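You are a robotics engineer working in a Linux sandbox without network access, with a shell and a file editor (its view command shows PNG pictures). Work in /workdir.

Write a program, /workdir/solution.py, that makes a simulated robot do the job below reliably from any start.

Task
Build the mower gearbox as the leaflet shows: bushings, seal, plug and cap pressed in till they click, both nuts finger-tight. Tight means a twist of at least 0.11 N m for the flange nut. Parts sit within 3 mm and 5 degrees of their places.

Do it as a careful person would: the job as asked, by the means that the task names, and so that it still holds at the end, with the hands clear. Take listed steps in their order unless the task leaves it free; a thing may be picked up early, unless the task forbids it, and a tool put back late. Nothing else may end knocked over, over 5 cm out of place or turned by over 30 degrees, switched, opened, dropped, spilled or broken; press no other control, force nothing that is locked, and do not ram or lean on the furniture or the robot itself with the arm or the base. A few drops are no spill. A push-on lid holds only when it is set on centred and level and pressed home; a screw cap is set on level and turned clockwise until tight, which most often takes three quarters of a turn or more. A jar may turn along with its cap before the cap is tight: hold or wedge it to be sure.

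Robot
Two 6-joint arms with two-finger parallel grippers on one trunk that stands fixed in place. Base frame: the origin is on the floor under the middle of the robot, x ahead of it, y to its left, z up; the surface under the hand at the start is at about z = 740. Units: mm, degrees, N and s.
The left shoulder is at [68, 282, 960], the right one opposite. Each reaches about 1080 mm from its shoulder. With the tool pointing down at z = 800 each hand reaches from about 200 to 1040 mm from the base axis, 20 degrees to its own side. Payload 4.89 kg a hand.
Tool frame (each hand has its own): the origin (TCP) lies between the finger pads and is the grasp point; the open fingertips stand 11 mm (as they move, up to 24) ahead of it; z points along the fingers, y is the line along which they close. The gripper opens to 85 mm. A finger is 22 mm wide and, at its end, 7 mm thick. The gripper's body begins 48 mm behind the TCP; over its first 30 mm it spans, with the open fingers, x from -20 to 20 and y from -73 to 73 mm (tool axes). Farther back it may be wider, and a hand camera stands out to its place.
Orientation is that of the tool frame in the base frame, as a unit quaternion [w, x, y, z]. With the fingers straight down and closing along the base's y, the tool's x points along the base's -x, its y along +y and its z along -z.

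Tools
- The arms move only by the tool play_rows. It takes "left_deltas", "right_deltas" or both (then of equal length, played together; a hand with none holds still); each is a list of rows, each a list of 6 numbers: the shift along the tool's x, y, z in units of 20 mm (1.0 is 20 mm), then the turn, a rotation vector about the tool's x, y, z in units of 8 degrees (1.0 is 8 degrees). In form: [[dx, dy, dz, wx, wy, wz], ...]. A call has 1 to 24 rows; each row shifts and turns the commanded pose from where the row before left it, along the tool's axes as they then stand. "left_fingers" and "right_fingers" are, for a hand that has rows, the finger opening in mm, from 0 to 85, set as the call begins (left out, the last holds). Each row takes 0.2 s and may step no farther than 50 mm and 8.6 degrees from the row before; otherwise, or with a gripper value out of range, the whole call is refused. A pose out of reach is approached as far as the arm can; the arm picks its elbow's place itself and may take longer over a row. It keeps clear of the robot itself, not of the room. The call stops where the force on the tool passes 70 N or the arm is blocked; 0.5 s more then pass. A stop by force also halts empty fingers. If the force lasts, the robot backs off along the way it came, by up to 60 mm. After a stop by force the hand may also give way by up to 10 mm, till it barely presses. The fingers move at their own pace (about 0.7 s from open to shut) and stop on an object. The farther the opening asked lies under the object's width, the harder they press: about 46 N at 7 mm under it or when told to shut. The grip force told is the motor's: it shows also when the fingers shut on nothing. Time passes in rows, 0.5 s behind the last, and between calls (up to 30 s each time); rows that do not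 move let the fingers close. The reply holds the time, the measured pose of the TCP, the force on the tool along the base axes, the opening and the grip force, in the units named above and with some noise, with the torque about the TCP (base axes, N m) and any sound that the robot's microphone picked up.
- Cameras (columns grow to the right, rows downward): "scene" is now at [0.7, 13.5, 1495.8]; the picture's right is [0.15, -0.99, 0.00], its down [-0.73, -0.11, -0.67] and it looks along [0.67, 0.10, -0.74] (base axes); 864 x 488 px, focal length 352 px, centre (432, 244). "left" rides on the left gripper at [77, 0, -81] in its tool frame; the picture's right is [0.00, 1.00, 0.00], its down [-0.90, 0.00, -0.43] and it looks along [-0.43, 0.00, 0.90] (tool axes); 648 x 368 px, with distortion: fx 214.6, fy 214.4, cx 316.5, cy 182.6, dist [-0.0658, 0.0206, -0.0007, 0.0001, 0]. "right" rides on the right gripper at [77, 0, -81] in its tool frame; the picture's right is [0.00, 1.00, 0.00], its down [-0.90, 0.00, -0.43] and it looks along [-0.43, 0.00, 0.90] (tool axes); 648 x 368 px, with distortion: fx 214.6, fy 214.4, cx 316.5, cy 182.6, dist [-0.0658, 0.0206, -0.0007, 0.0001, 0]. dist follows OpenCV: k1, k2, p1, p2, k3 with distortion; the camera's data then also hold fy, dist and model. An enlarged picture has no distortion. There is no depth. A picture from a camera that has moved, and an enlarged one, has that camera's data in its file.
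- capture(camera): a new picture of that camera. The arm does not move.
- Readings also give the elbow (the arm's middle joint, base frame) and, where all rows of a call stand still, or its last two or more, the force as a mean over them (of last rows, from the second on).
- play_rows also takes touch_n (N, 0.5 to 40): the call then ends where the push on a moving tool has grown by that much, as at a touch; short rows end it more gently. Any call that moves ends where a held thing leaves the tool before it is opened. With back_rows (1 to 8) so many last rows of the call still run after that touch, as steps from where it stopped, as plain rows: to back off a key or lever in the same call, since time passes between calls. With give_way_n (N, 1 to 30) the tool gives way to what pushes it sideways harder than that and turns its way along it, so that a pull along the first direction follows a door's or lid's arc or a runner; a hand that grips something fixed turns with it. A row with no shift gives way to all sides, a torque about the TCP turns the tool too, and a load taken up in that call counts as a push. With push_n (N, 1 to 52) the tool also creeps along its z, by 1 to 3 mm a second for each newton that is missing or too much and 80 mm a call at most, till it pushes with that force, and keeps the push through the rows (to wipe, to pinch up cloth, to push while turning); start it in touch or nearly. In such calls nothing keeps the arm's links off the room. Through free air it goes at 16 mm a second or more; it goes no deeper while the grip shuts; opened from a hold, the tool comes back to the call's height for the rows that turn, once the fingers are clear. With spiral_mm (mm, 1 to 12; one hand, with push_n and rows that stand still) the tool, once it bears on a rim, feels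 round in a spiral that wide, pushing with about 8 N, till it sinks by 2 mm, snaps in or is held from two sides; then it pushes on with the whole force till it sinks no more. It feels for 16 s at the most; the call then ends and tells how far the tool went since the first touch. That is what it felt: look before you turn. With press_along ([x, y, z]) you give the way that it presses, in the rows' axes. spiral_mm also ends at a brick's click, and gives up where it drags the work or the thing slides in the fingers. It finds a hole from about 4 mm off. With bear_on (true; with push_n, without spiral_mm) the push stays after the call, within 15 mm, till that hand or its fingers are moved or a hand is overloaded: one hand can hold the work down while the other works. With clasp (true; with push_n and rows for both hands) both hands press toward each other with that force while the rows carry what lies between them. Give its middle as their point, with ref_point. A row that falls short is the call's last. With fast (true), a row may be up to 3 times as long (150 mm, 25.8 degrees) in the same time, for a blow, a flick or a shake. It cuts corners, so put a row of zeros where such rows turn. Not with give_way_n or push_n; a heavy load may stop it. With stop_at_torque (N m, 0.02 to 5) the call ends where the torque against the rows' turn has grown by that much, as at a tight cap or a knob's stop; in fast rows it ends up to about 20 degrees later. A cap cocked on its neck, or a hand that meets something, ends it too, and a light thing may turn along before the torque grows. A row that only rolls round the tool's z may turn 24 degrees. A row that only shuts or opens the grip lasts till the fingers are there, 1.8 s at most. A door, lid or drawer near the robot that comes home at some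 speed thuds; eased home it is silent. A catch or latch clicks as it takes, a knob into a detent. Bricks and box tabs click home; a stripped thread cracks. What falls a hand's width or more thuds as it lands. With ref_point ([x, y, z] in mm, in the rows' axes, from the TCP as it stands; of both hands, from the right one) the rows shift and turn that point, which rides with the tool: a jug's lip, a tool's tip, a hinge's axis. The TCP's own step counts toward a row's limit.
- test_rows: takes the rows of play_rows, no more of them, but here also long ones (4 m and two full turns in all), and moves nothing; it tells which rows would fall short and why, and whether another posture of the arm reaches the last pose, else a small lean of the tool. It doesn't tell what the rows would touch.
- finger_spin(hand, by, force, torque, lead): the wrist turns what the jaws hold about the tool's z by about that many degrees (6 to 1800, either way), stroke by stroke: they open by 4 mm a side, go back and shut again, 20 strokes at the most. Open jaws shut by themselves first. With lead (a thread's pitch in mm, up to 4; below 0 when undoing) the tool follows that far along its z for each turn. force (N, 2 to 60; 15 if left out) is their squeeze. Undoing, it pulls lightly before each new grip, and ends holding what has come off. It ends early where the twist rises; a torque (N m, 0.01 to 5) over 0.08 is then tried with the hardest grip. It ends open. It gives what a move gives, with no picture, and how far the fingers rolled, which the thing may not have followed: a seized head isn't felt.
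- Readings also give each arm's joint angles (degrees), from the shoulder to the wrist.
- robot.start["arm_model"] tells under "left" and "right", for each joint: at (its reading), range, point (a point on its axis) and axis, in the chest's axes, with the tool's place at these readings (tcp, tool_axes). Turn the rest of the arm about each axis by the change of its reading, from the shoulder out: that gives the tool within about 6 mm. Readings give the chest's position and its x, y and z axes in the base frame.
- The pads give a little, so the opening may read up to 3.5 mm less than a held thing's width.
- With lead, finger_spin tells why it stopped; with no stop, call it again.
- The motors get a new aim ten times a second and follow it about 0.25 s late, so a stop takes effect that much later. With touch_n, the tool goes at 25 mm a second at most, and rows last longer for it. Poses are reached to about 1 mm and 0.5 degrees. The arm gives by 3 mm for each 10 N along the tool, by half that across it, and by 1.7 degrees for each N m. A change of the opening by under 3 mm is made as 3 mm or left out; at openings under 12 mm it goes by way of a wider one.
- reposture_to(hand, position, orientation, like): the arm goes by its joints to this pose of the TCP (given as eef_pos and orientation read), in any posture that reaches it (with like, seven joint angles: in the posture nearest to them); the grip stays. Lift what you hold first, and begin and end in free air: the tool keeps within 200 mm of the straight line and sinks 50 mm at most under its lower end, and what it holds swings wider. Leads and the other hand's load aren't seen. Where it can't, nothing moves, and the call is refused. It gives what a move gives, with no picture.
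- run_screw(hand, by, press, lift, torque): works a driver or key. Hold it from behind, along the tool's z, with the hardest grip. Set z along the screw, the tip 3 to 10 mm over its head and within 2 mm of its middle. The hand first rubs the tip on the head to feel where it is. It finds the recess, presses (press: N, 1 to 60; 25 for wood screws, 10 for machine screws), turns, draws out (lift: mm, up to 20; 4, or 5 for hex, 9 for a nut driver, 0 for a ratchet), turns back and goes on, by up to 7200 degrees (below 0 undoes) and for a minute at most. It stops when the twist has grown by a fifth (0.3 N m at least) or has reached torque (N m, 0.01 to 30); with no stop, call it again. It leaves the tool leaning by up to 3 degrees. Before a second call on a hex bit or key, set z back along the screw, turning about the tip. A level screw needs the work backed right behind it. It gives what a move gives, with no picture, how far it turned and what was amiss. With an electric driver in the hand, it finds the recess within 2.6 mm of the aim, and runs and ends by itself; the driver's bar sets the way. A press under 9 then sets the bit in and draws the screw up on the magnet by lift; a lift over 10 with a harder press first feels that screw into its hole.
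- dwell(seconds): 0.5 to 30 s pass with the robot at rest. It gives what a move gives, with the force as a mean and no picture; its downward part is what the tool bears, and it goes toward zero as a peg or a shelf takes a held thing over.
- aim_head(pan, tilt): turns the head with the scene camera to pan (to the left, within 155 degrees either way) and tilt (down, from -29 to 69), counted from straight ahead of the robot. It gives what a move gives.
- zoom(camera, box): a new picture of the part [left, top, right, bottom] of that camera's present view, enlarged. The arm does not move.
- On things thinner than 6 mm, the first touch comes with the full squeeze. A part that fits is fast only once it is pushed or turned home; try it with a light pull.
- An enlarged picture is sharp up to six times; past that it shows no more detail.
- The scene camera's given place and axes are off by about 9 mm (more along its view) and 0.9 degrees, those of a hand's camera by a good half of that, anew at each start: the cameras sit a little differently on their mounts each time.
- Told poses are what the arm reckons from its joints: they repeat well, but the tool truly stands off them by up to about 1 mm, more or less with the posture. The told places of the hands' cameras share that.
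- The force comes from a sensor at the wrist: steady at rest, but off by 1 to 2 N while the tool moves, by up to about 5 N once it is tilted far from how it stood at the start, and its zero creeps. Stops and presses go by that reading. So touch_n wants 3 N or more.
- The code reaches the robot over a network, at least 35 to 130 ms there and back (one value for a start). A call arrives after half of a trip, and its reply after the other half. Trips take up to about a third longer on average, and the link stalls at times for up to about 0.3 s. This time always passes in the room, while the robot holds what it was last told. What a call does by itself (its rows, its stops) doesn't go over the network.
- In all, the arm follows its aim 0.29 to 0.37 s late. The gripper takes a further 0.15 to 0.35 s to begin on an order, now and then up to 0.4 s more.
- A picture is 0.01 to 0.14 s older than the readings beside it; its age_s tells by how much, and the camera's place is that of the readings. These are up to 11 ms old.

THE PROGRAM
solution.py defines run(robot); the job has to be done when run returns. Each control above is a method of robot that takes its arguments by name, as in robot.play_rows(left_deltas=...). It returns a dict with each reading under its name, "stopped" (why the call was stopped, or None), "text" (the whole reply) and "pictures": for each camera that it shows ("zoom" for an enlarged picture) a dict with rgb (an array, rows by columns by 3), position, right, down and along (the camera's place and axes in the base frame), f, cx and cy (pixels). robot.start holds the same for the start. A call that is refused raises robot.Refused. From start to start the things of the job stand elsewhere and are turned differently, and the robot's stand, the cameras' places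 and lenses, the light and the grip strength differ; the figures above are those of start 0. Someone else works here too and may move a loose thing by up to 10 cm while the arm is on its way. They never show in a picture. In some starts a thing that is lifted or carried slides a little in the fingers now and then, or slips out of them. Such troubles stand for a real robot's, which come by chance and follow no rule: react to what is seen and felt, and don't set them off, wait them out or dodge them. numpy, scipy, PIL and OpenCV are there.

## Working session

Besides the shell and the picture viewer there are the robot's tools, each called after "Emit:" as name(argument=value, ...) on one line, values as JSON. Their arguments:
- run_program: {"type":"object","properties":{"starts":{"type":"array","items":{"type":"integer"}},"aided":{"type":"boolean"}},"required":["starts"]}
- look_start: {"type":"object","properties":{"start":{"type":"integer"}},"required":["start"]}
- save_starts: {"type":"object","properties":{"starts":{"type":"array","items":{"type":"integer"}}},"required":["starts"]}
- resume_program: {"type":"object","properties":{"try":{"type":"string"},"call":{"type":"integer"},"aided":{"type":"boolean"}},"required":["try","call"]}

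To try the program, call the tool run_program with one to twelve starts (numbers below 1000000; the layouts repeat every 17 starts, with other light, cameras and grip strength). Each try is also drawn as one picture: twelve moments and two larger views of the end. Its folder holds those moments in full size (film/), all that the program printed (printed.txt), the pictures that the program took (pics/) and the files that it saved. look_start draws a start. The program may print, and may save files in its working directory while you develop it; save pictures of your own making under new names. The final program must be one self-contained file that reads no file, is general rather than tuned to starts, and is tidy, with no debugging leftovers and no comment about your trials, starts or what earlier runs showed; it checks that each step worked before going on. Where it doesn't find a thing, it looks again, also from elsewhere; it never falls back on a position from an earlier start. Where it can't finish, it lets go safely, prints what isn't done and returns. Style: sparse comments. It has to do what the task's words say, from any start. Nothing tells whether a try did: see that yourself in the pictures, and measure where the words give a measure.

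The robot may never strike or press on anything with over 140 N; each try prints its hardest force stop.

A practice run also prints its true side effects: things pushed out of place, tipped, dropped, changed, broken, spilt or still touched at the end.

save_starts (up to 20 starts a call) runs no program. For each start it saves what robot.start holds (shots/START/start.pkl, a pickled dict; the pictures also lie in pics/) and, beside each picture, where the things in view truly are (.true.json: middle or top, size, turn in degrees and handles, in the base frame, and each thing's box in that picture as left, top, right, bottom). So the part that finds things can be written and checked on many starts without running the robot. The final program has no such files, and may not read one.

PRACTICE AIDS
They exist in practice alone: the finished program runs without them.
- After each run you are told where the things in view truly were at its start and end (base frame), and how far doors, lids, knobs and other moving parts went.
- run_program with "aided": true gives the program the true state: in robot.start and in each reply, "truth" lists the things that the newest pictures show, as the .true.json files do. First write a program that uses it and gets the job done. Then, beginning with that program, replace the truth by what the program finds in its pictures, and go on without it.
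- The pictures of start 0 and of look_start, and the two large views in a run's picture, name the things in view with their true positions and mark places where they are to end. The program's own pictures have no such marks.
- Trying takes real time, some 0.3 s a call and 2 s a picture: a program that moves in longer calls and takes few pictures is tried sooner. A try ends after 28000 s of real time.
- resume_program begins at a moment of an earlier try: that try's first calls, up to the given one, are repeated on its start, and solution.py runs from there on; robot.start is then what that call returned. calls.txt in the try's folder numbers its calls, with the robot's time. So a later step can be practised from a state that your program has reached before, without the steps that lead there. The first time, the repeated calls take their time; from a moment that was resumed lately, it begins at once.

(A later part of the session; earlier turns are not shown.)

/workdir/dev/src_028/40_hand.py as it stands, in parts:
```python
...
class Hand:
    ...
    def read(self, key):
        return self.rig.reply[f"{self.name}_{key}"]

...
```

```bash
cd /workdir; awk '/=== state 12/{f=1} f' runs/028_start110/log.txt | cut -c1-230 | head -90
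```

```text
=== state 12 at call 357
      mem 331 cpu 107.02
      plan vent plug left 11.45 345.00 0 34 [857.   138.51 740.3 ]
#358 t=949.6 r=4714  right=20 [396.6, -518.1, 1008.8] F[0.1, -0.2, -0.1] w22.0 
#359 t=953.7 r=4724  left=16 left_fingers=34.0 [915.9, 123.8, 912.7] F[0.1, -0.3, 0.8] w34.0 
      inspect vent plug 0.87 [-1.07  0.68  0.21] 0.00
      view 106 inspect
#361 t=956.4 r=4731  left=9 left_fingers=34.0 [855.8, 140.0, 790.8] F[-0.3, -0.1, 1.2] w34.0 
      second 0.86 [-0.23  0.15 -0.02] True
      view 107 second
#363 t=958.4 r=4737  touch_n=10 left=6 [855.9, 140.0, 774.2] F[-0.3, 0.0, 0.7] w34.0 
      lower 0.69 [ 0.24  0.77 -0.69  0.11 -0.01  0.29]
#364 t=960.0 r=4743  left=2 left_fingers=6.0 [855.9, 140.0, 774.3] F[-0.3, 0.1, 0.7] w16.0 
      gripped 16.00 32.60 [-0.3, 0.1, 0.7] [ 0.24  0.77 -0.79  0.11 -0.01  0.29]
      learn vent plug 0.71 [-0.37 -0.18  0.13  0.01 -0.02  0.01]
      view 108 learn
#366 t=963.5 r=4754  left=12 [668.3, 157.9, 892.0] F[0.0, -0.4, 0.7] w16.0 
      load vent plug 0.78 [-0.38  0.    0.49  0.   -0.    0.01] 0.01 [-0.51  0.01  0.64  0.   -0.37  0.01]
      view 109 load
      slide -0.00 -0.01 -0.00 -0.01
      case 0.59 [-29.53  22.85   0.02   0.    -0.   -12.31] [605.92 184.18 764.53]
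      view 110 case
#369 t=966.6 r=4771  left=6 [599.1, 185.5, 868.5] F[-2.6, 0.6, 17.8] w16.0 
      load vent plug 0.67 [-0.49 -0.04  0.23  0.   -0.    0.  ] 0.01 [-0.56 -0.04  0.31  0.   -0.3   0.  ]
      view 111 load
      slide 0.00 -0.42 -0.00 -0.00
#371 t=968.6 r=4796  left=5 [600.3, 184.9, 850.6] F[-1.0, -1.1, 25.1] w15.2 
#372 t=970.9 r=4828  touch_n=8 left=10 [599.1, 186.1, 832.9] F[-0.3, -0.1, 2.3] w16.3 stopped in row 9 (left hand): TOUCH
      lower -1.96 [-0.16  0.13  1.96 -0.11  0.01  0.06]
#373 t=972.4 r=4839  left=2 left_fingers=25.3 [599.1, 186.1, 832.9] F[-0.6, -0.2, 0.7] w24.9 
#374 t=973.5 r=4843  left=2 [600.2, 186.5, 851.3] F[-0.2, -0.1, 0.1] w24.9 
#375 t=975.2 r=4848  left=2 left_fingers=0.0 [600.2, 186.5, 851.3] F[-0.5, -0.3, 0.2] w15.2 
      TROUBLE the vent plug stands too high 
#376 t=976.7 r=4853  left=2 left_fingers=21.2 [600.2, 186.5, 851.3] F[-0.4, -0.3, 0.1] w20.7 
#377 t=978.2 r=4856  left=4 [624.9, 180.6, 901.9] F[-0.4, -0.4, 0.5] w20.7 
      case 0.69 [37.65 -0.03  0.09  0.    0.   -0.21] [642.54 174.84 764.59]
      view 112 case
      verify vent plug 0.17 [-0.24 -0.02 -0.22 -0.   -0.    0.  ]
      view 113 verify
#380 t=982.2 r=4868  left=12 [644.9, 200.5, 902.0] F[-0.7, -0.1, 0.5] w20.7 
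      case 0.79 [ 0.47  0.14 -0.01  0.    0.    0.21] [643.04 174.86 764.49]
      view 114 case
      verify vent plug 0.17 [ 0.66  1.21  0.97  0.   -0.   -0.  ]
      view 115 verify
      TROUBLE the vent plug is not where it was 
#383 t=984.6 r=4877  left=2 left_fingers=26.7 [644.9, 200.5, 902.0] F[-0.7, -0.3, 0.4] w26.8 
#384 t=987.3 r=4883  left=10 [683.2, 107.8, 978.8] F[-0.3, -0.1, 0.5] w26.8 
#386 t=989.1 r=4888  left=5 [683.9, 248.3, 979.9] F[-0.7, -0.3, 0.5] w26.8 
      stray [774. 420.] 0.23 False 0.43 2.23 90.00 0.06
      stray [606. 232.] 0.19 False 0.35 0.90 90.00 0.39
      stray [670. 120.] 0.18 False 0.25 1.27 90.00 0.29
      stray [594. 140.] 0.17 False 0.19 0.33 0.00 0.37
      stray [730. 200.] 0.16 False 0.22 1.81 90.00 0.11
      stray [738. 152.] 0.15 False 0.36 1.64 68.00 0.18
      stray [746. 412.] 0.13 False 0.45 2.23 90.00 -0.04
      stray [774. 256.] 0.12 False 0.18 1.93 68.00 0.04
      stray [674. 152.] 0.39 True 0.30 0.89 68.00 0.59
      stray [678. 124.] 0.35 True 0.25 1.27 90.00 0.47
      stray [590. 148.] 0.33 True 0.39 0.56 2.84 0.53
      stray [590. 172.] 0.32 True 0.46 0.96 0.00 0.52
      stray [634. 176.] 0.32 True 0.39 0.72 0.00 0.52
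      stray [610. 188.] 0.31 True 0.48 0.52 0.00 0.51
      stray [658. 176.] 0.27 True 0.39 0.72 0.00 0.47
      stray [690. 168.] 0.21 True 0.33 1.19 0.00 0.36
#388 t=1021.8 r=5009  left=10 [681.7, 156.4, 884.8] F[-0.1, 0.0, 1.1] w26.8 
#390 t=1025.7 r=5019  left=15 [678.8, 156.2, 885.1] F[-0.5, -0.2, 0.6] w26.8 
      examine vent plug 0.17 0.24 0.46 139.02 [665.84 145.35 790.96] 779.98
      view 116 examine
      view 117 examine
      stock [] of 1
#392 t=1052.0 r=5084  left=12 [399.5, 519.9, 1008.9] F[-0.5, -0.3, 0.6] w26.8 
#393 t=1055.3 r=5089  left=13 right=13 [326.9, 516.8, 965.8] F[-0.6, -0.4, 0.8] w26.8 [321.9, -16.5, 979.7] F[-0.5, -0.6, -0.5] w22.0 
#396 t=1056.9 r=5093  left=4 right=4 [451.7, 516.2, 966.1] F[-0.9, 0.2, 1.0] w26.8 [447.2, -16.8, 979.4] F[-0.8, -0.6, -0.2] w22.0 
#399 t=1058.9 r=5097  left=5 right=5 [616.3, 516.0, 965.6] F[-0.7, 0.0, 0.6] w26.8 [613.2, -16.6, 979.3] F[-0.5, -0.6, 0.0] w22.0 
#402 t=1060.9 r=5102  left=5 right=5 [790.7, 516.0, 966.1] F[-0.3, -0.2, 0.3] w26.8 [786.7, -16.4, 978.8] F[-0.8, -1.0, -0.4] w22.0 
#405 t=1063.0 r=5106  left=5 right=5 [917.5, 511.2, 1033.4] F[-0.5, 0.1, 0.5] w26.8 [878.6, -52.2, 1038.2] F[-1.1, -0.7, -0.8] w22.0 
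#408 t=1065.3 r=5111  left=7 right=7 [919.1, 264.1, 1035.2] F[-0.4, 0.0, 1.1] w26.8 [914.1, -283.0, 1047.2] F[-0.6, -0.6, -0.6] w22.0 
#411 t=1067.2 r=5116  left=5 right=5 [790.9, 256.7, 966.5] F[-0.3, -0.1, 0.9] w26.8 [787.4, -276.6, 979.9] F[-0.3, -0.7, -0.2] w22.0 
#414 t=1069.0 r=5121  left=5 right=5 [615.7, 257.0, 966.2] F[-0.5, -0.5, 0.3] w26.8 [612.7, -275.4, 981.1] F[-0.1, -0.9, -0.4] w22.0 
#417 t=1070.8 r=5125  left=5 right=5 [451.4, 256.8, 966.7] F[-0.5, -0.6, 0.4] w26.8 [447.5, -276.2, 980.0] F[-0.2, -0.6, -0.2] w22.0 
#420 t=1072.4 r=5130  left=4 right=4 [325.7, 257.2, 966.5] F[-0.4, -0.5, 0.5] w26.8 [322.7, -276.2, 980.5] F[-0.2, -0.8, -0.5] w22.0 
      stray [574. 240.] 0.34 False 0.54 2.86 90.00 0.10
      stray [730. 132.] 0.29 False 0.48 1.19 90.00 0.62
      stray [594. 236.] 0.28 False 0.43 1.79 97.31 0.24
      stray [1110.  132.] 0.27 False 0.79 1.73 68.00 0.70
      stray [790. 720.] 0.23 False 0.35 3.99 90.00 -0.47
      stray [742. 176.] 0.23 False 0.45 1.19 90.00 0.52
      stray [654. 124.] 0.23 False 0.40 1.39 68.00 0.39
      stray [ 822. -364.] 0.23 False 0.29 2.68 90.00 -0.07
      stray [ 734. -408.] 0.23 False 0.44 2.67 90.00 -0.07
```

```bash
cd /workdir; awk '/=== state 9/{f=1} /=== state 12/{f=0} f' runs/028_start110/log.txt | cut -c1-330 | grep -v "^      view"; echo; grep -n "case [01]\." runs/028_start107/log.txt
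```

```text
=== state 9 at call 266
      mem 331 cpu 92.93
      plan cover right -0.82 84.44 -24 85 [917.51  -3.71 740.  ]
#267 t=436.8 r=1766  left=11 [399.5, 519.9, 1009.1] F[-0.2, 0.1, 0.1] w18.4 
#268 t=441.1 r=1776  right=18 right_fingers=85.0 [883.2, 23.4, 946.1] F[-0.2, 0.3, 0.2] w85.1 
      inspect cover 0.87 [-0.32 -0.5   0.66] 0.00
#270 t=444.6 r=1787  right=9 right_fingers=85.0 [916.8, -10.0, 819.9] F[0.4, -0.5, 0.3] w85.1 
      second 0.79 [ 0.32 -0.06 -0.15] True
#272 t=448.0 r=1796  touch_n=10 right=13 [916.7, -9.7, 767.9] F[0.2, -0.6, 0.8] w85.1 
      lower -0.66 [ 0.06 -0.09  0.69 -0.14  0.07  0.2 ]
#273 t=449.7 r=1802  right=2 right_fingers=66.0 [916.7, -9.8, 768.1] F[0.8, -0.8, 0.4] w76.0 
      gripped 76.00 38.90 [0.8, -0.8, 0.4] [ 0.07 -0.1   0.47 -0.32  0.15 -0.25]
      learn cover 0.70 [ 0.69 -0.25  0.04  0.06 -0.12  0.44]
#275 t=454.2 r=1824  right=18 [643.6, 25.5, 885.3] F[1.3, 0.2, -2.4] w76.0 
      load cover 0.66 [-0.14 -0.    0.02  0.    0.   -0.06] 0.00 [-0.11 -0.01  0.01  0.01  0.04 -0.07]
      slide -0.04 -0.09 0.00 0.00
      case 0.93 [0.53 0.55 0.05 0.   0.   0.16] [634.75 160.39 740.45]
      TROUBLE the cover cannot be fitted as it is held 
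      load cover 0.66 [-0.1  -0.01  0.12  0.01  0.    0.  ] 0.00 [-0.08 -0.02  0.11  0.03  0.02 -0.  ]
      slide 0.00 0.01 0.00 -0.00
      put down cover [742.  -20.  740.4] 0.00 23.85
#279 t=458.9 r=1846  right=10 [747.6, -19.9, 797.5] F[1.7, -0.2, -2.2] w76.0 
      load cover 0.66 [-0.02  0.02  0.07  0.02 -0.   -0.13] -0.01 [-0.06  0.03  0.08  0.03 -0.04 -0.13]
      slide 0.01 0.03 -0.00 0.00
#281 t=460.9 r=1854  right=4 [747.5, -20.6, 776.0] F[1.1, 0.0, -2.1] w76.0 
#282 t=462.5 r=1859  touch_n=5 right=9 [747.2, -20.7, 768.2] F[1.7, 0.3, -2.4] w76.0 stopped in row 6 (right hand): TOUCH
      lower 0.41 [-0.52  0.51 -0.22  0.09 -0.05 -0.07]
#283 t=464.0 r=1863  right=2 right_fingers=85.0 [747.2, -20.6, 768.3] F[1.5, 0.1, 0.6] w85.1 
#284 t=465.9 r=1867  right=6 [747.3, -20.6, 819.5] F[1.5, 0.1, 0.5] w85.1 
      plan cover right 10.57 -2.63 0 85 [742.  -20.  740.4]
#285 t=471.6 r=1881  right=24 right_fingers=85.0 [788.6, -32.0, 935.9] F[0.1, 0.0, 0.2] w85.1 
#286 t=473.1 r=1883  right=4 right_fingers=85.0 [795.1, -33.4, 943.1] F[0.3, -0.1, 0.4] w85.1 
      inspect cover 0.95 [-0.4  -0.09 -0.13] 0.00
#288 t=476.3 r=1892  right=8 right_fingers=85.0 [741.0, -19.9, 816.8] F[0.1, -0.3, 0.8] w85.1 
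      second 0.81 [ 0.37 -0.56 -0.24] True
#290 t=479.6 r=1900  touch_n=10 right=12 [741.5, -19.7, 768.8] F[0.1, -0.4, 0.5] w85.1 
      lower -0.59 [ 0.12  0.39  0.59 -0.22  0.23  0.1 ]
#291 t=481.2 r=1906  right=2 right_fingers=66.0 [741.6, -19.8, 769.0] F[-0.1, -0.1, 1.6] w76.0 
      gripped 76.00 38.40 [-0.1, -0.1, 1.6] [ 0.02  0.29  0.39  0.46 -0.13  0.1 ]
      learn cover 0.80 [ 0.34 -0.13 -0.2  -0.19  0.08 -0.06]
#293 t=484.2 r=1920  right=10 [661.9, 23.5, 886.8] F[0.4, -0.1, -2.9] w76.0 
      load cover 0.77 [ 0.03  0.02 -0.01  0.02 -0.   -0.03] 0.00 [ 0.02  0.01 -0.01  0.03 -0.04 -0.01]
      slide 0.00 0.01 -0.00 0.00
      case 0.90 [-0.45 -0.05  0.41  0.    0.   -0.08] [634.3  160.36 740.81]
#296 t=488.0 r=1939  right=8 [634.0, 160.4, 857.3] F[0.2, 0.3, -2.7] w76.0 
      load cover 0.79 [ 0.04 -0.   -0.05  0.01 -0.    0.02] 0.00 [ 0.02 -0.   -0.04  0.02 -0.06  0.02]
      slide -0.00 -0.00 -0.00 -0.00
#298 t=490.0 r=1950  right=4 [634.2, 160.8, 844.4] F[0.0, 0.0, -2.7] w76.0 
#299 t=494.8 r=1989  touch_n=8 right=22 [635.1, 160.2, 793.2] F[0.1, -0.4, -0.7] w76.0 stopped in row 21 (right hand): TOUCH
      lower 0.06 [-0.83 -0.23 -0.05 -0.12 -0.11  0.16]
#300 t=496.3 r=1999  right=2 right_fingers=85.0 [635.0, 160.2, 793.2] F[0.2, 0.1, 0.5] w85.1 
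#301 t=497.9 r=2002  right=5 [657.6, 146.7, 905.2] F[0.0, -0.1, 0.3] w85.1 
      case 0.81 [-0.32 -0.1  -0.02  0.   -0.    0.14] [634.85 160.06 764.38]
      verify cover 0.88 [ 0.1   0.03  0.13  0.02  0.01 -0.02]
=== state 10 at call 303
      mem 331 cpu 101.00
      plan flange nut left 10.72 75.00 0 31.80 [662.   254.51 740.3 ]
#304 t=503.4 r=2016  right=18 [399.5, -519.8, 1008.3] F[0.0, 0.4, 0.2] w85.1 
#305 t=506.3 r=2022  left=11 left_fingers=31.8 [682.2, 333.4, 897.6] F[-0.6, 0.1, 0.2] w31.5 
      inspect flange nut 0.94 [-0.35  1.39  0.2 ] 0.00
#307 t=509.1 r=2030  left=9 left_fingers=31.8 [660.9, 256.3, 784.5] F[-0.2, 0.1, 0.9] w31.5 
      second 0.87 [ 0.6  -0.09 -0.01] True
#309 t=511.1 r=2036  touch_n=10 left=6 [661.0, 256.3, 768.0] F[-0.1, 0.2, 0.6] w31.5 
      lower -0.01 [-0.24  0.73  0.01 -0.07  0.09  0.24]
#310 t=512.8 r=2041  left=2 left_fingers=3.8 [661.0, 256.3, 768.1] F[-0.1, 0.0, 0.7] w14.1 
      gripped 14.10 40.90 [-0.1, 0.0, 0.7] [-0.24  0.73 -0.09 -0.07  0.09 -0.26]
      learn flange nut 0.57 [-0.94 -0.04  1.58  0.09 -0.05 -0.04]
#312 t=517.5 r=2059  left=18 [669.6, 157.4, 886.5] F[-0.4, 0.4, 0.1] w14.1 
      load flange nut 0.79 [ 1.04 -0.07 -0.51  0.   -0.   -0.18] 0.01 [ 1.23 -0.09 -0.78  0.01  0.02 -0.31]
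      slide -0.00 0.88 -0.00 0.18
      case 0.88 [-0.17 -0.51 -0.28  0.   -0.    0.04] [634.66 159.56 764.22]
#315 t=520.6 r=2071  left=7 [557.9, 191.4, 858.4] F[-0.1, 0.1, 0.5] w14.1 
      load flange nut 0.69 [ 0.99  0.01 -1.29  0.01  0.   -0.01] 0.06 [-1.21 -0.05  1.14  0.04 -4.3  -0.81]
      slide 0.00 0.05 0.00 0.01
#317 t=522.4 r=2078  left=4 [558.2, 191.3, 843.8] F[-0.1, 0.7, 0.3] w14.1 
#318 t=524.1 r=2090  touch_n=6 left=10 [558.3, 191.3, 832.8] F[-0.2, 0.1, 1.1] w14.1 stopped in row 6 (left hand): TOUCH
      lower 6.78 [-0.12  0.54 -6.78  0.07 -0.09  0.12]
#319 t=525.6 r=2096  left=2 left_fingers=23.1 [558.3, 191.3, 832.8] F[-0.3, 0.3, 0.2] w23.2 
#320 t=526.7 r=2099  left=2 left_fingers=22.8 [558.3, 191.3, 832.8] F[-0.2, 0.1, 0.5] w23.2 
#321 t=546.2 r=2222 finger_spin hand=left by=300 force=20 torque=0.2 lead=1.2 [557.6, 191.5, 831.7] F[-0.1, 0.3, 0.4] w22.0 fingers rolled: 300.0 | strokes: 3
      spin 6.36 0.16 ['stopped', 'text', 'time', 'chest position', 'chest axes', 'head pan, tilt', 'fingers rolled', 'strokes', 'pictures']
#322 t=573.5 r=2393 finger_spin hand=left by=300 force=20 torque=0.2 lead=1.2 [557.4, 191.4, 830.7] F[0.1, 0.5, 0.3] w22.0 fingers rolled: 300.0 | strokes: 3
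      spin 5.32 0.12 ['stopped', 'text', 'time', 'chest position', 'chest axes', 'head pan, tilt', 'fingers rolled', 'strokes', 'pictures']
#323 t=602.1 r=2562 finger_spin hand=left by=300 force=20 torque=0.2 lead=1.2 [556.9, 191.2, 829.6] F[0.2, 0.4, 0.5] w22.0 fingers rolled: 300.0 | strokes: 4
      spin 4.28 0.18 ['stopped', 'text', 'time', 'chest position', 'chest axes', 'head pan, tilt', 'fingers rolled', 'strokes', 'pictures']
#324 t=621.4 r=2664 finger_spin hand=left by=300 force=20 torque=0.2 lead=1.2 [557.4, 190.7, 827.9] F[0.0, 0.2, 0.4] w22.0 fingers rolled: 300.0 | strokes: 3
      spin 3.23 0.83 ['stopped', 'text', 'time', 'chest position', 'chest axes', 'head pan, tilt', 'fingers rolled', 'strokes', 'pictures']
#325 t=649.3 r=2788 finger_spin hand=left by=300 force=20 torque=0.2 lead=1.2 [558.3, 190.0, 826.4] F[0.1, -0.1, 0.6] w22.0 fingers rolled: 300.0 | strokes: 3
      spin 2.19 1.29 ['stopped', 'text', 'time', 'chest position', 'chest axes', 'head pan, tilt', 'fingers rolled', 'strokes', 'pictures']
#326 t=650.4 r=2790  left=2 [558.2, 190.1, 828.3] F[-0.1, -0.2, 0.5] w22.0 
#327 t=679.5 r=2975 finger_spin hand=left by=300 force=20 torque=0.2 lead=1.2 [558.1, 190.8, 827.2] F[-0.3, 0.3, 0.7] w22.0 fingers rolled: 300.0 | strokes: 4
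      spin 1.15 -0.55 ['stopped', 'text', 'time', 'chest position', 'chest axes', 'head pan, tilt', 'fingers rolled', 'strokes', 'pictures']
#328 t=699.0 r=3153 finger_spin hand=left by=300 force=20 torque=0.2 lead=1.2 [557.2, 190.3, 825.9] F[0.2, 0.0, 0.7] w22.0 fingers rolled: 300.0 | strokes: 3
      spin 0.11 -0.29 ['stopped', 'text', 'time', 'chest position', 'chest axes', 'head pan, tilt', 'fingers rolled', 'strokes', 'pictures']
#329 t=722.3 r=3316 finger_spin hand=left by=300 force=20 torque=0.2 lead=1.2 [557.4, 190.7, 826.1] F[0.0, 0.2, 0.5] w22.0 fingers rolled: 61.0 | strokes: 3 | stopped: the twist at the wrist rose to the torque asked for
      spin 0.00 -0.60 ['stopped', 'text', 'time', 'chest position', 'chest axes', 'head pan, tilt', 'fingers rolled', 'strokes', 'pictures']
#330 t=723.3 r=3319  left=2 left_fingers=22.8 [557.4, 190.7, 826.1] F[-0.1, 0.2, 0.7] w22.0 
=== state 11 at call 330
      mem 331 cpu 104.07
      plan flange nut right 12.54 0.00 0 31.80 [ 673.   -105.1   739.83]
#331 t=726.6 r=3327  left=12 [400.3, 520.8, 1009.7] F[0.0, -0.3, 0.7] w22.0 
#332 t=730.2 r=3334  right=14 right_fingers=31.8 [750.2, -116.9, 911.3] F[0.0, -0.5, 0.3] w31.9 
      inspect flange nut 0.94 [ 0.38 -0.56  0.6 ] 0.00
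#334 t=733.0 r=3342  right=9 right_fingers=31.8 [673.4, -105.8, 784.6] F[-0.2, -0.1, 0.6] w31.9 
      second 0.85 [ 0.12  0.23 -0.04] True
#336 t=735.0 r=3348  touch_n=10 right=6 [673.3, -105.7, 767.7] F[-0.1, -0.2, 0.2] w31.9 
      lower -0.23 [ 0.08 -0.04  0.23 -0.    0.11 -0.15]
#337 t=736.7 r=3353  right=2 right_fingers=3.8 [673.3, -105.8, 767.8] F[0.1, -0.4, 0.3] w14.1 
      gripped 14.10 36.10 [0.1, -0.4, 0.3] [ 0.08 -0.14  0.13 -0.    0.11 -0.15]
      learn flange nut 0.80 [-0.05 -0.01  0.09 -0.14  0.02  0.33]
#339 t=740.1 r=3369  right=11 [669.4, 157.7, 885.6] F[-0.1, -0.3, -0.2] w14.1 
      load flange nut 0.80 [ 0.05 -0.05 -0.02  0.    0.    0.08] 0.01 [ 0.12 -0.04 -0.1  -0.01  0.08  0.11]
      slide -0.00 0.05 0.00 -0.08
      case 0.87 [-0.3  -0.29 -0.28  0.   -0.    0.35] [634.54 159.77 764.12]
#342 t=743.0 r=3383  right=6 [711.9, 128.4, 857.1] F[-0.3, 0.0, 0.3] w14.1 
      load flange nut 0.81 [ 0.06 -0.01 -1.15  0.   -0.    0.04] -0.01 [ 0.25  0.02 -1.38  0.    0.07  0.08]
      slide 0.00 -1.08 -0.00 -0.04
#344 t=744.7 r=3391  right=4 [711.4, 129.3, 841.8] F[-0.1, 0.2, 0.0] w14.1 
#345 t=746.5 r=3407  touch_n=6 right=11 [711.4, 129.4, 831.0] F[-0.4, -0.2, 1.4] w14.1 stopped in row 6 (right hand): TOUCH
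      lower 7.27 [ 0.03  0.42 -7.27  0.   -0.   -0.13]
#346 t=748.0 r=3416  right=2 right_fingers=23.1 [711.4, 129.4, 831.0] F[-0.5, -0.2, 0.3] w23.2 
#347 t=749.1 r=3419  right=2 right_fingers=22.8 [711.3, 129.1, 833.1] F[-0.4, 0.0, 0.0] w23.2 
#348 t=768.3 r=3552 finger_spin hand=right by=300 force=20 torque=0.2 lead=1.2 [711.9, 129.3, 832.3] F[-0.3, -0.4, -0.1] w22.0 fingers rolled: 300.0 | strokes: 3
      spin 6.36 -0.54 ['stopped', 'text', 'time', 'chest position', 'chest axes', 'head pan, tilt', 'fingers rolled', 'strokes', 'pictures']
#349 t=796.0 r=3689 finger_spin hand=right by=300 force=20 torque=0.2 lead=1.2 [711.5, 129.2, 830.7] F[-0.3, 0.1, -0.4] w22.0 fingers rolled: 300.0 | strokes: 3
      spin 5.32 0.02 ['stopped', 'text', 'time', 'chest position', 'chest axes', 'head pan, tilt', 'fingers rolled', 'strokes', 'pictures']
#350 t=823.9 r=3847 finger_spin hand=right by=300 force=20 torque=0.2 lead=1.2 [711.4, 129.1, 829.6] F[-0.1, 0.0, -0.1] w22.0 fingers rolled: 300.0 | strokes: 3
      spin 4.28 0.07 ['stopped', 'text', 'time', 'chest position', 'chest axes', 'head pan, tilt', 'fingers rolled', 'strokes', 'pictures']
#351 t=843.4 r=3965 finger_spin hand=right by=300 force=20 torque=0.2 lead=1.2 [711.3, 129.0, 828.5] F[-0.4, -0.2, 0.2] w22.0 fingers rolled: 300.0 | strokes: 3
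      spin 3.23 0.13 ['stopped', 'text', 'time', 'chest position', 'chest axes', 'head pan, tilt', 'fingers rolled', 'strokes', 'pictures']
#352 t=871.5 r=4138 finger_spin hand=right by=300 force=20 torque=0.2 lead=1.2 [711.3, 129.3, 828.1] F[-0.2, 0.0, 0.0] w22.0 fingers rolled: 300.0 | strokes: 3
      spin 2.19 -0.51 ['stopped', 'text', 'time', 'chest position', 'chest axes', 'head pan, tilt', 'fingers rolled', 'strokes', 'pictures']
#353 t=899.2 r=4365 finger_spin hand=right by=300 force=20 torque=0.2 lead=1.2 [711.4, 129.0, 827.7] F[-0.2, -0.4, -0.2] w22.0 fingers rolled: 300.0 | strokes: 3
      spin 1.15 -1.15 ['stopped', 'text', 'time', 'chest position', 'chest axes', 'head pan, tilt', 'fingers rolled', 'strokes', 'pictures']
#354 t=900.2 r=4368  right=2 [711.6, 128.9, 826.8] F[-0.5, -0.6, -0.3] w22.0 
#355 t=920.0 r=4521 finger_spin hand=right by=300 force=20 torque=0.2 lead=1.2 [711.0, 128.2, 825.4] F[-0.2, -0.6, -0.2] w22.0 fingers rolled: 300.0 | strokes: 3
      spin 0.11 0.11 ['stopped', 'text', 'time', 'chest position', 'chest axes', 'head pan, tilt', 'fingers rolled', 'strokes', 'pictures']
#356 t=943.6 r=4700 finger_spin hand=right by=300 force=20 torque=0.2 lead=1.2 [711.3, 128.5, 825.3] F[-0.6, -0.4, -0.3] w22.0 fingers rolled: 61.0 | strokes: 3 | stopped: the twist at the wrist rose to the torque asked for
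      spin 0.00 0.10 ['stopped', 'text', 'time', 'chest position', 'chest axes', 'head pan, tilt', 'fingers rolled', 'strokes', 'pictures']
#357 t=944.7 r=4703  right=2 right_fingers=22.8 [711.3, 128.5, 825.3] F[-0.5, -0.5, -0.2] w22.0 

45:      inspect case 0.95 [-0.17  0.04  0.15] 0.00
68:      case 0.96 [-0.34  0.24 -0.35  0.    0.   -0.05] [695.08  50.01 740.05]
104:      case 0.92 [-0.52 -0.19 -0.3  -0.    0.   -0.1 ] [695.15  50.12 740.1 ]
140:      case 0.96 [-0.34 -0.37 -0.42  0.    0.    0.01] [695.33  49.95 739.98]
176:      case 0.93 [-0.56  0.25 -0.02  0.    0.    0.05] [695.73  50.2  740.38]
187:      case 0.94 [-0.2  -0.47  0.01 -0.    0.   -0.01] [695.51  49.86 740.41]
210:      case 0.95 [ 0.1   0.13 -0.31  0.    0.   -0.02] [695.64  49.76 740.09]
221:      case 0.95 [ 0.06  0.05 -0.14 -0.    0.   -0.01] [695.76  49.99 740.26]
228:      case 0.93 [ 0.02 -0.04  0.07 -0.   -0.    0.06] [695.72  49.97 740.47]
250:      case 0.97 [ 0.12  0.22  0.06  0.   -0.   -0.2 ] [695.93  49.85 740.66]
261:      case 0.94 [ 0.15 -0.23 -0.07  0.   -0.    0.01] [696.04  49.86 740.53]
268:      case 0.95 [-0.03 -0.09  0.    0.   -0.   -0.02] [695.95  49.89 740.6 ]
290:      case 0.96 [ 0.2  -0.33 -0.05  0.    0.    0.27] [695.62  49.69 740.35]
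301:      case 0.94 [-0.02 -0.51 -0.12  0.    0.   -0.1 ] [695.51  50.14 740.28]
324:      case 0.95 [ 0.04  0.08 -0.3   0.    0.   -0.02] [695.59  50.09 740.1 ]
335:      case 0.93 [-0.31  0.16  0.07 -0.   -0.   -0.15] [695.51  50.07 740.47]
359:      case 0.96 [ 0.23  0.2  -0.23  0.    0.    0.08] [695.71  49.84 740.17]
372:      case 0.88 [-0.26 -0.35 -0.19  0.    0.   -0.15] [695.82  50.08 740.21]
416:      case 0.88 [ 0.1  -0.27 -0.36  0.    0.   -0.03] [695.55  49.98 740.04]
427:      case 0.77 [-0.21  0.13 -0.08 -0.   -0.   -0.03] [695.95  50.11 764.32]
450:      case 0.81 [ 0.34 -0.16 -0.42 -0.   -0.    0.01] [695.79  49.77 763.98]
499:      case 0.84 [ -5.13 -11.35  -0.25  -0.     0.    -8.42] [684.11  54.66 764.35]
546:      case 0.85 [ 0.82 -0.37 -0.36 -0.    0.   -0.04] [683.89  54.22 764.24]
582:      case 0.84 [ 0.31 -0.41 -0.15 -0.    0.    0.12] [684.04  54.3  764.45]
602:      case 0.87 [ 0.2  -0.19 -0.14 -0.   -0.   -0.15] [684.01  54.15 764.46]
624:      case 0.81 [-0.28 -0.27  0.03  0.   -0.    0.15] [683.79  54.48 764.43]
635:      case 0.81 [-0.1  -0.2   0.18  0.   -0.   -0.01] [683.85  54.63 764.58]
658:      case 0.85 [ 0.61  0.17  0.08  0.   -0.    0.19] [683.92  54.   764.48]
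```

```bash
cd /workdir; sed -n 1,135p runs/028_start105/log.txt | cut -c1-260 | sed -n '24,135p'
```

```text
#51 t=71.9 r=218  right=16 [597.0, 112.2, 958.1] F[0.7, -0.5, 0.1] w85.2 
#53 t=73.5 r=224  right=4 [535.8, 157.1, 918.0] F[0.5, -1.6, 0.0] w85.2 
      calibrated right case 0.92 [ 0.22 -3.99  4.43  0.03  0.48 -0.15] 738.60 [0.08 0.  ]
      stock [('oil seal', [859.0, 179.0, 740.0]), ('bushing', [655.0, 447.0, 740.0]), ('push cap', [759.0, 542.0, 740.0]), ('pulley', [734.0, 295.0, 740.0]), ('flange nut', [877.0, 102.0, 739.0]), ('flange nut', [671.0, -132.0, 739.0]), ('vent plug', [742.0, -
#55 t=102.5 r=329  right=21 [400.8, -520.1, 1010.2] F[-0.2, -0.2, -0.2] w85.2 
#56 t=105.9 r=338  left=13 right=13 [322.2, 513.9, 969.8] F[1.1, -0.1, -0.4] w85.2 [322.6, -5.2, 980.7] F[-0.4, -0.8, -0.3] w85.2 
#59 t=107.5 r=344  left=4 right=4 [447.2, 514.1, 969.4] F[0.1, -0.3, 0.4] w85.2 [447.4, -6.4, 979.2] F[-1.0, -0.5, -0.4] w85.2 
#62 t=109.5 r=351  left=5 right=5 [611.9, 514.3, 970.8] F[-0.6, 0.0, -0.3] w85.2 [611.6, -5.2, 980.2] F[-0.6, -0.3, -0.1] w85.2 
#65 t=111.4 r=359  left=5 right=5 [786.7, 514.6, 970.1] F[-1.0, -0.2, -0.3] w85.2 [786.3, -5.0, 980.2] F[-0.1, -0.1, -0.4] w85.2 
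#68 t=113.3 r=366  left=5 right=5 [912.3, 510.1, 1038.2] F[-0.6, -0.2, -0.7] w85.2 [877.4, -41.4, 1039.9] F[-0.2, -0.3, -0.7] w85.2 
#71 t=115.6 r=373  left=7 right=7 [914.9, 261.3, 1037.6] F[0.1, 0.3, -0.3] w85.2 [912.8, -272.5, 1046.8] F[0.2, -1.0, -0.4] w85.2 
#74 t=117.5 r=380  left=5 right=5 [786.1, 254.6, 970.4] F[0.5, -0.4, -0.1] w85.2 [786.8, -265.5, 980.1] F[-0.1, -0.4, 0.5] w85.2 
#77 t=119.5 r=388  left=5 right=5 [611.3, 254.9, 970.7] F[0.3, -0.5, -0.5] w85.2 [612.2, -265.1, 980.4] F[0.4, -0.4, 0.1] w85.2 
#80 t=121.4 r=395  left=5 right=5 [446.7, 254.2, 970.9] F[0.0, 0.0, -0.5] w85.2 [447.1, -264.8, 980.5] F[0.4, -0.4, -0.2] w85.2 
#83 t=123.1 r=402  left=4 right=4 [321.8, 254.4, 970.2] F[0.2, -0.1, -0.1] w85.2 [321.6, -265.1, 980.2] F[0.5, -0.9, -0.4] w85.2 
      stock [('cluster gear', [738.0, -52.0, 739.0])] of 1
#86 t=128.4 r=421  left=8 [400.2, 520.4, 1011.1] F[-0.3, -0.7, -0.3] w85.2 
#87 t=132.6 r=432  right=17 right_fingers=0.0 [560.8, 5.7, 774.5] F[-0.1, -0.5, 0.3] w0.0 
#88 t=134.3 r=438  touch_n=4 right=9 [562.0, 4.8, 763.9] F[-0.3, -0.5, 0.6] w0.0 stopped in row 6 (right hand): TOUCH
      lower 1.90 [-0.39  0.7  -1.9  -0.03  0.11 -0.15]
#89 t=135.9 r=443  push_n=6 right=4 [561.9, 4.8, 763.9] F[-1.7, -1.7, 6.9] w0.0 
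#90 t=137.4 r=448  right=4 [562.1, 4.0, 787.6] F[-0.2, -0.4, -0.1] w0.0 
      bench right 1.90 740.50
#91 t=141.8 r=462  right=18 [398.9, -520.2, 1008.6] F[-0.4, -0.1, -0.1] w0.0 
#92 t=146.8 r=485  left=21 left_fingers=0.0 [560.5, 4.2, 773.9] F[0.6, -0.8, 0.5] w0.0 
#93 t=148.6 r=494  touch_n=4 left=9 [561.6, 4.2, 763.8] F[0.2, -0.5, 1.3] w0.0 stopped in row 6 (left hand): TOUCH
      lower 0.71 [ 0.45 -0.01 -0.71  0.08  0.33  0.07]
#94 t=150.2 r=502  push_n=6 left=4 [561.5, 4.2, 763.8] F[-2.0, 1.2, 7.6] w0.0 
#95 t=151.7 r=511  left=4 [562.2, 4.3, 788.7] F[-0.1, -0.4, -0.8] w0.0 
      bench left 0.71 740.40
=== state -1 at call 95
#96 t=154.3 r=528  left=9 [660.5, 99.4, 937.8] F[0.5, -0.6, 0.0] w0.0 
      inspect case 0.94 [ 0.54 -0.24 -0.15] 0.00
      view 0 inspect
      burden [0.3 0.3] [[608.9  100.23 739.85]
 [598.   100.   740.  ]]
=== state 0 at call 97
      mem 416 cpu 41.06
      plan bushing left 13.77 345.00 0 40 [728.   178.47 739.69]
#98 t=157.5 r=543  left=5 left_fingers=40.0 [802.0, 157.6, 901.1] F[-0.3, -0.3, -0.4] w40.0 
      inspect bushing 0.98 [ 0.97 -0.02  0.71] 0.00
      view 1 inspect
#100 t=160.2 r=565  left=9 left_fingers=40.0 [728.7, 178.3, 784.0] F[0.5, -0.1, 0.4] w40.0 
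      second -0.07 [1.11 0.48 0.01] True
      view 2 second
      TROUBLE the bushing is not where it was 
#102 t=161.7 r=577  left=2 left_fingers=46.0 [728.7, 178.4, 784.0] F[0.3, -0.3, 0.4] w46.0 
#103 t=164.0 r=586  left=8 [771.3, 107.1, 982.9] F[-0.4, 0.4, -0.8] w46.0 
#105 t=165.9 r=597  left=5 [771.7, 247.8, 982.0] F[0.3, -0.8, -0.7] w46.0 
      stray [770.  92.] 0.51 False 0.81 0.44 0.00 1.15
      stray [702.  72.] 0.49 False 0.32 1.98 180.00 0.35
      stray [706. 124.] 0.41 False 0.39 1.93 67.00 0.39
      stray [774. 112.] 0.32 False 0.81 0.44 0.00 0.97
      stray [666. 436.] 0.27 False 0.46 0.56 0.00 0.47
      stray [598. 148.] 0.26 False 0.35 2.01 67.00 0.16
      stray [ 794. -100.] 0.25 False 0.47 1.50 67.00 0.32
      stray [798. -76.] 0.25 False 0.63 1.96 67.00 0.41
      stray [746. 424.] 0.24 False 0.49 1.18 180.00 0.44
      stray [678. 144.] 0.24 False 0.44 1.80 67.00 0.33
      stray [682.  40.] 0.24 False 0.24 2.07 67.00 0.11
      stray [802. -56.] 0.23 False 0.49 2.04 67.00 0.17
      stray [682.  92.] 0.66 True 0.32 1.99 180.00 0.32
      stray [598.  96.] 0.65 True 0.14 3.31 67.00 -0.07
      stray [638.  96.] 0.51 True 0.09 2.46 67.00 0.18
      stray [702. 124.] 0.49 True 0.39 1.91 67.00 0.35
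      stray [698.  72.] 0.45 True 0.31 1.98 180.00 0.33
      stray [ 846. -184.] 0.39 True 0.90 2.65 67.00 0.25
      stray [ 862. -100.] 0.38 True 0.54 2.72 0.00 0.07
      stray [ 850. -144.] 0.38 True 0.45 2.78 67.00 0.04
      stock [('bushing', [655.0, 447.0, 740.0]), ('bushing', [734.0, 434.0, 740.0])] of 1
#107 t=190.5 r=718  left=12 [399.5, 519.9, 1008.6] F[0.9, -0.3, -0.3] w46.0 
#108 t=193.4 r=728  left=11 right=11 [321.6, 403.7, 969.9] F[0.4, 0.6, -0.3] w46.0 [320.7, -115.9, 978.1] F[0.5, -1.0, -0.5] w0.0 
#111 t=195.1 r=736  left=4 right=4 [447.1, 403.6, 969.5] F[0.6, -0.2, -0.2] w46.0 [447.7, -115.7, 978.1] F[-0.5, -0.6, -0.3] w0.0 
#114 t=197.0 r=744  left=5 right=5 [611.0, 403.8, 969.2] F[0.5, -0.1, -0.6] w46.0 [612.7, -115.5, 977.6] F[-0.3, -0.7, -0.7] w0.0 
#117 t=199.1 r=752  left=5 right=5 [786.9, 404.2, 969.2] F[0.2, -0.7, -0.7] w46.0 [786.9, -115.9, 977.7] F[-0.6, -0.5, -0.7] w0.0 
#120 t=201.0 r=761  left=5 right=5 [912.2, 404.6, 1036.7] F[0.0, -0.5, -0.6] w46.0 [894.9, -136.4, 1042.0] F[-1.4, -0.4, -1.4] w0.0 
#123 t=203.7 r=771  left=7 right=7 [895.3, 162.2, 1034.0] F[-0.2, 0.5, -0.5] w46.0 [912.9, -377.9, 1044.7] F[-0.3, -0.5, -0.5] w0.0 
#126 t=205.6 r=778  left=5 right=5 [786.5, 144.0, 969.1] F[0.7, -0.4, -0.5] w46.0 [786.1, -375.3, 978.2] F[-0.2, -0.5, -0.3] w0.0 
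#129 t=207.5 r=786  left=5 right=5 [611.6, 144.1, 969.4] F[0.6, -0.5, -0.7] w46.0 [611.6, -375.2, 978.2] F[0.4, -0.6, -0.1] w0.0 
#132 t=209.4 r=793  left=5 right=5 [446.9, 144.3, 970.0] F[0.8, -0.2, -1.1] w46.0 [447.0, -374.8, 977.7] F[-0.2, -0.6, -0.6] w0.0 
#135 t=211.2 r=800  left=4 right=4 [322.1, 144.3, 969.4] F[0.5, -0.7, -0.7] w46.0 [322.5, -374.4, 977.2] F[0.1, -0.5, -0.5] w0.0 
      stray [ 890. -132.] 0.65 False 0.44 1.15 67.00 0.64
      stray [ 886. -160.] 0.65 False 0.37 1.12 67.00 0.69
      stray [ 894. -108.] 0.64 False 0.44 1.10 67.00 0.64
      stray [898. -84.] 0.61 False 0.43 0.88 67.00 0.67
      stray [770.  96.] 0.48 False 0.76 0.40 0.00 1.07
      stray [ 886. -184.] 0.45 False 0.37 1.11 67.00 0.64
      stray [ 726. -384.] 0.41 False 0.42 2.16 67.00 0.27
      stray [902. -60.] 0.39 False 0.48 1.27 67.00 0.70
      stray [ 718. -436.] 0.38 False 0.32 1.92 67.00 0.30
      stray [ 770. -388.] 0.36 False 0.39 1.84 67.00 0.31
      stray [ 718. -404.] 0.32 False 0.45 2.14 67.00 0.18
      stray [ 878. -204.] 0.31 False 0.36 1.17 67.00 0.47
      stray [ 818. -208.] 0.42 True 0.44 1.73 67.00 0.40
      stray [ 890. -104.] 0.38 True 0.45 1.12 67.00 0.55
      stray [ 886. -128.] 0.37 True 0.26 1.78 67.00 0.33
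      stray [ 870. -108.] 0.33 True 0.30 2.82 0.00 -0.01
      stray [ 874. -200.] 0.31 True 0.36 1.17 67.00 0.46
      stray [626. 144.] 0.31 True 0.36 2.56 0.00 0.04
      stray [602. 104.] 0.30 True 0.12 3.05 67.00 -0.11
      stray [582.  68.] 0.29 True 0.28 2.26 67.00 0.11
#138 t=237.4 r=892  left=10 [400.0, 520.2, 1010.6] F[0.3, -0.7, -0.9] w46.0 
#139 t=242.3 r=906  right=16 [885.4, -68.3, 900.4] F[-0.5, -0.9, -0.9] w0.0 
#141 t=249.0 r=925  right=24 [884.1, -72.8, 897.4] F[0.3, -0.6, -0.4] w0.0 
#142 t=250.6 r=928  right=4 [885.0, -73.9, 897.2] F[-0.3, 0.0, -0.6] w0.0 
      examine bushing 0.30 0.43 0.95 81.63 [895.5  -79.3  748.74] 738.13
      view 3 examine
      view 4 examine
#144 t=269.5 r=987  right=24 [874.1, -176.4, 897.9] F[0.0, -0.6, -0.8] w0.0 
#145 t=270.4 r=990  right=1 [874.3, -176.2, 898.1] F[0.2, -0.5, -0.7] w0.0 
#147 t=276.2 r=1004  right=24 [875.6, -186.4, 897.8] F[-0.1, -0.1, -0.7] w0.0 
#148 t=277.1 r=1006  right=1 [875.6, -186.4, 897.9] F[-0.5, 0.0, -0.6] w0.0 
```

```bash
cd /workdir; cat dev/vs.py; python3 dev/vs.py runs/028_start105 3 4 19 20 42 43
```

```text
import sys,cv2,glob,numpy as np
ims=[]
for a in sys.argv[1:]:
    if '/' in a: d=a; continue
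    f=glob.glob(f'{d}/v/{int(a):03d}_*.jpg')[0]; im=cv2.resize(cv2.imread(f),(600,341),interpolation=cv2.INTER_AREA); t=d[-2:]+' '+f.split('/')[-1][:-4]
    cv2.putText(im,t,(4,18),0,.55,(0,0,0),3); cv2.putText(im,t,(4,18),0,.55,(0,255,255),1); ims.append(im)
while len(ims)%3: ims.append(ims[0]*0)
cv2.imwrite('/tmp/a.png',np.vstack([np.hstack(ims[k:k+3]) for k in range(0,len(ims),3)]))
```

View /tmp/a.png

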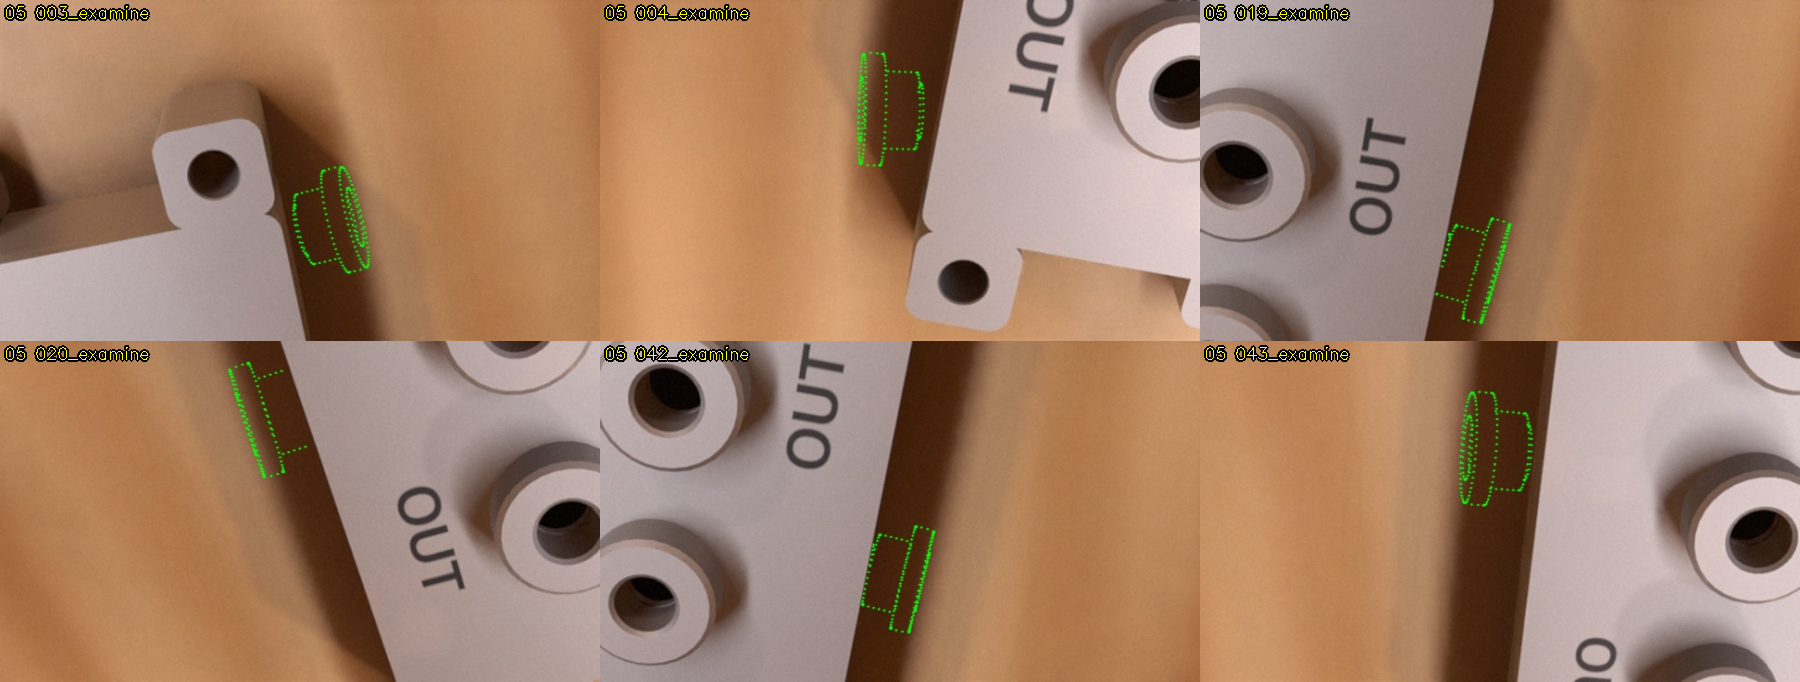

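```bash
cd /workdir; grep -h -B3 "^EXAM" runs/02[4-7]_start*/log.txt | grep -v "view\|^--\|^#" | head -12 | cut -c1-250; python3 - <<'E'
import glob,re,collections
R=collections.defaultdict(list)
for f in sorted(glob.glob('/workdir/runs/02[4-7]_start*/log.txt')):
    L=open(f).read().split('\n'); last=None
    for l in L:
        if l.startswith('      examine '): last=l
        if l.startswith('EXAM') and last:
            m=re.match(r'\s+examine ([a-z ]+) (-?[\d.]+) (-?[\d.]+) ([\d.]+) ([\d.]+)',last)
            R[m[1],'true=[]' not in l].append((float(m[3]),float(m[2]),round(float(m[5]))))
            last=None
for k in sorted(R):
    v=sorted(R[k]); print(k,len(v),v[:9] if k[1] else v[::-1][:6])
E
```

```text
      examine bushing 0.86 1.01 0.46 0.00 [527.37  38.48 759.12] 753.27
EXAM bushing True lean=0 [527.37  38.48 758.52] true=[([527.0, 39.0, 758.0], 0)]
      examine bushing 0.69 0.98 0.74 67.00 [520.63  51.82 762.64] 753.24
EXAM bushing True lean=67 [520.63  51.82 762.04] true=[([521.0, 52.0, 761.0], 67)]
      examine bushing 0.87 1.03 0.47 0.00 [529.07  42.24 759.6 ] 753.75
EXAM bushing True lean=0 [529.07  42.24 759.  ] true=[([529.0, 42.0, 758.0], 0)]
      examine bushing 0.82 0.96 0.41 0.00 [528.88  45.4  759.12] 753.27
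EXAM bushing True lean=0 [528.88  45.4  758.52] true=[([529.0, 45.0, 758.0], 0)]
      examine bushing 0.85 1.00 0.47 0.00 [533.32  45.4  759.42] 753.57
EXAM bushing True lean=0 [533.32  45.4  758.82] true=[([533.0, 45.0, 758.0], 0)]
      examine bushing 0.90 1.06 0.48 0.00 [442.04  28.37 746.89] 741.04
EXAM bushing True lean=0 [442.04  28.37 746.29] true=[([442.0, 28.0, 746.0], 0)]
('bushing', False) 15 [(1.2, 0.84, 180), (1.19, 0.83, 180), (0.65, 0.47, 105), (0.65, 0.46, 105), (0.56, 0.4, 105), (0.33, 0.69, 72)]
('bushing', True) 34 [(0.07, 0.24, 19), (0.3, 0.22, 67), (0.36, 0.29, 83), (0.56, 0.39, 82), (0.63, 0.47, 76), (0.74, 0.63, 3), (0.77, 0.54, 176), (0.85, 0.6, 67), (0.85, 0.6, 67)]
('cluster gear', True) 14 [(0.61, 0.34, 133), (0.64, 0.35, 48), (0.84, 0.57, 0), (0.88, 0.6, 0), (0.89, 0.61, 0), (0.9, 0.61, 0), (0.94, 0.64, 0), (0.94, 0.64, 0), (0.94, 0.64, 0)]
('dowel pin', False) 19 [(1.15, 0.78, 0), (1.03, 0.51, 90), (0.75, 0.38, 90), (0.66, 0.33, 106), (0.59, 0.29, 107), (0.57, 0.29, 104)]
('dowel pin', True) 22 [(0.9, 0.61, 0), (0.91, 0.45, 90), (0.92, 0.63, 0), (0.97, 0.49, 90), (0.98, 0.66, 0), (0.99, 0.5, 90), (1.03, 0.52, 90), (1.04, 0.52, 90), (1.04, 0.52, 90)]
('flange nut', True) 57 [(0.41, 0.24, 101), (0.44, 0.26, 101), (0.92, 0.51, 104), (0.93, 0.52, 101), (0.93, 0.52, 101), (0.94, 0.53, 101), (0.94, 0.53, 101), (0.94, 0.8, 0), (0.95, 0.53, 101)]
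('idler shaft', False) 4 [(0.4, 0.28, 55), (0.06, 0.13, 90), (-0.02, 0.18, 0), (-0.04, 0.18, 158)]
('idler shaft', True) 3 [(0.89, 0.75, 0), (1.11, 0.95, 0), (1.18, 0.83, 90)]
('input shaft', False) 24 [(0.52, 0.22, 53), (0.47, 0.2, 99), (0.47, 0.2, 34), (0.46, 0.19, 34), (0.4, 0.17, 33), (0.39, 0.16, 99)]
('input shaft', True) 9 [(0.76, 0.32, 99), (1.0, 0.42, 99), (1.02, 0.56, 0), (1.12, 0.47, 99), (1.12, 0.62, 0), (1.16, 0.64, 0), (1.18, 0.65, 0), (1.2, 0.5, 99), (1.26, 0.69, 0)]
('oil seal', False) 1 [(1.11, 0.94, 0)]
('oil seal', True) 17 [(0.87, 0.74, 0), (1.05, 0.73, 90), (1.05, 0.73, 90), (1.05, 0.73, 90), (1.06, 0.9, 0), (1.07, 0.75, 90), (1.08, 0.92, 0), (1.08, 0.92, 0), (1.09, 0.92, 0)]
('output gear', True) 8 [(1.02, 0.49, 113), (1.13, 0.74, 0), (1.15, 0.75, 0), (1.17, 0.76, 0), (1.17, 0.76, 0), (1.2, 0.58, 113), (1.22, 0.58, 47), (1.24, 0.59, 113)]
('pulley', True) 3 [(1.09, 0.93, 0), (1.1, 0.93, 0), (1.1, 0.94, 0)]
('push cap', False) 3 [(1.07, 0.91, 0), (0.83, 0.58, 90), (0.81, 0.57, 90)]
('push cap', True) 1 [(1.06, 0.9, 0)]
('vent plug', False) 6 [(0.34, 0.24, 142), (0.34, 0.24, 90), (0.29, 0.21, 68), (0.17, 0.2, 68), (0.17, 0.15, 68), (0.17, 0.15, 0)]
('vent plug', True) 52 [(0.78, 0.55, 68), (0.81, 0.57, 90), (0.84, 0.59, 90), (0.85, 0.6, 90), (0.86, 0.6, 90), (0.86, 0.6, 90), (0.88, 0.62, 90), (0.89, 0.62, 90), (0.91, 0.64, 68)]
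```

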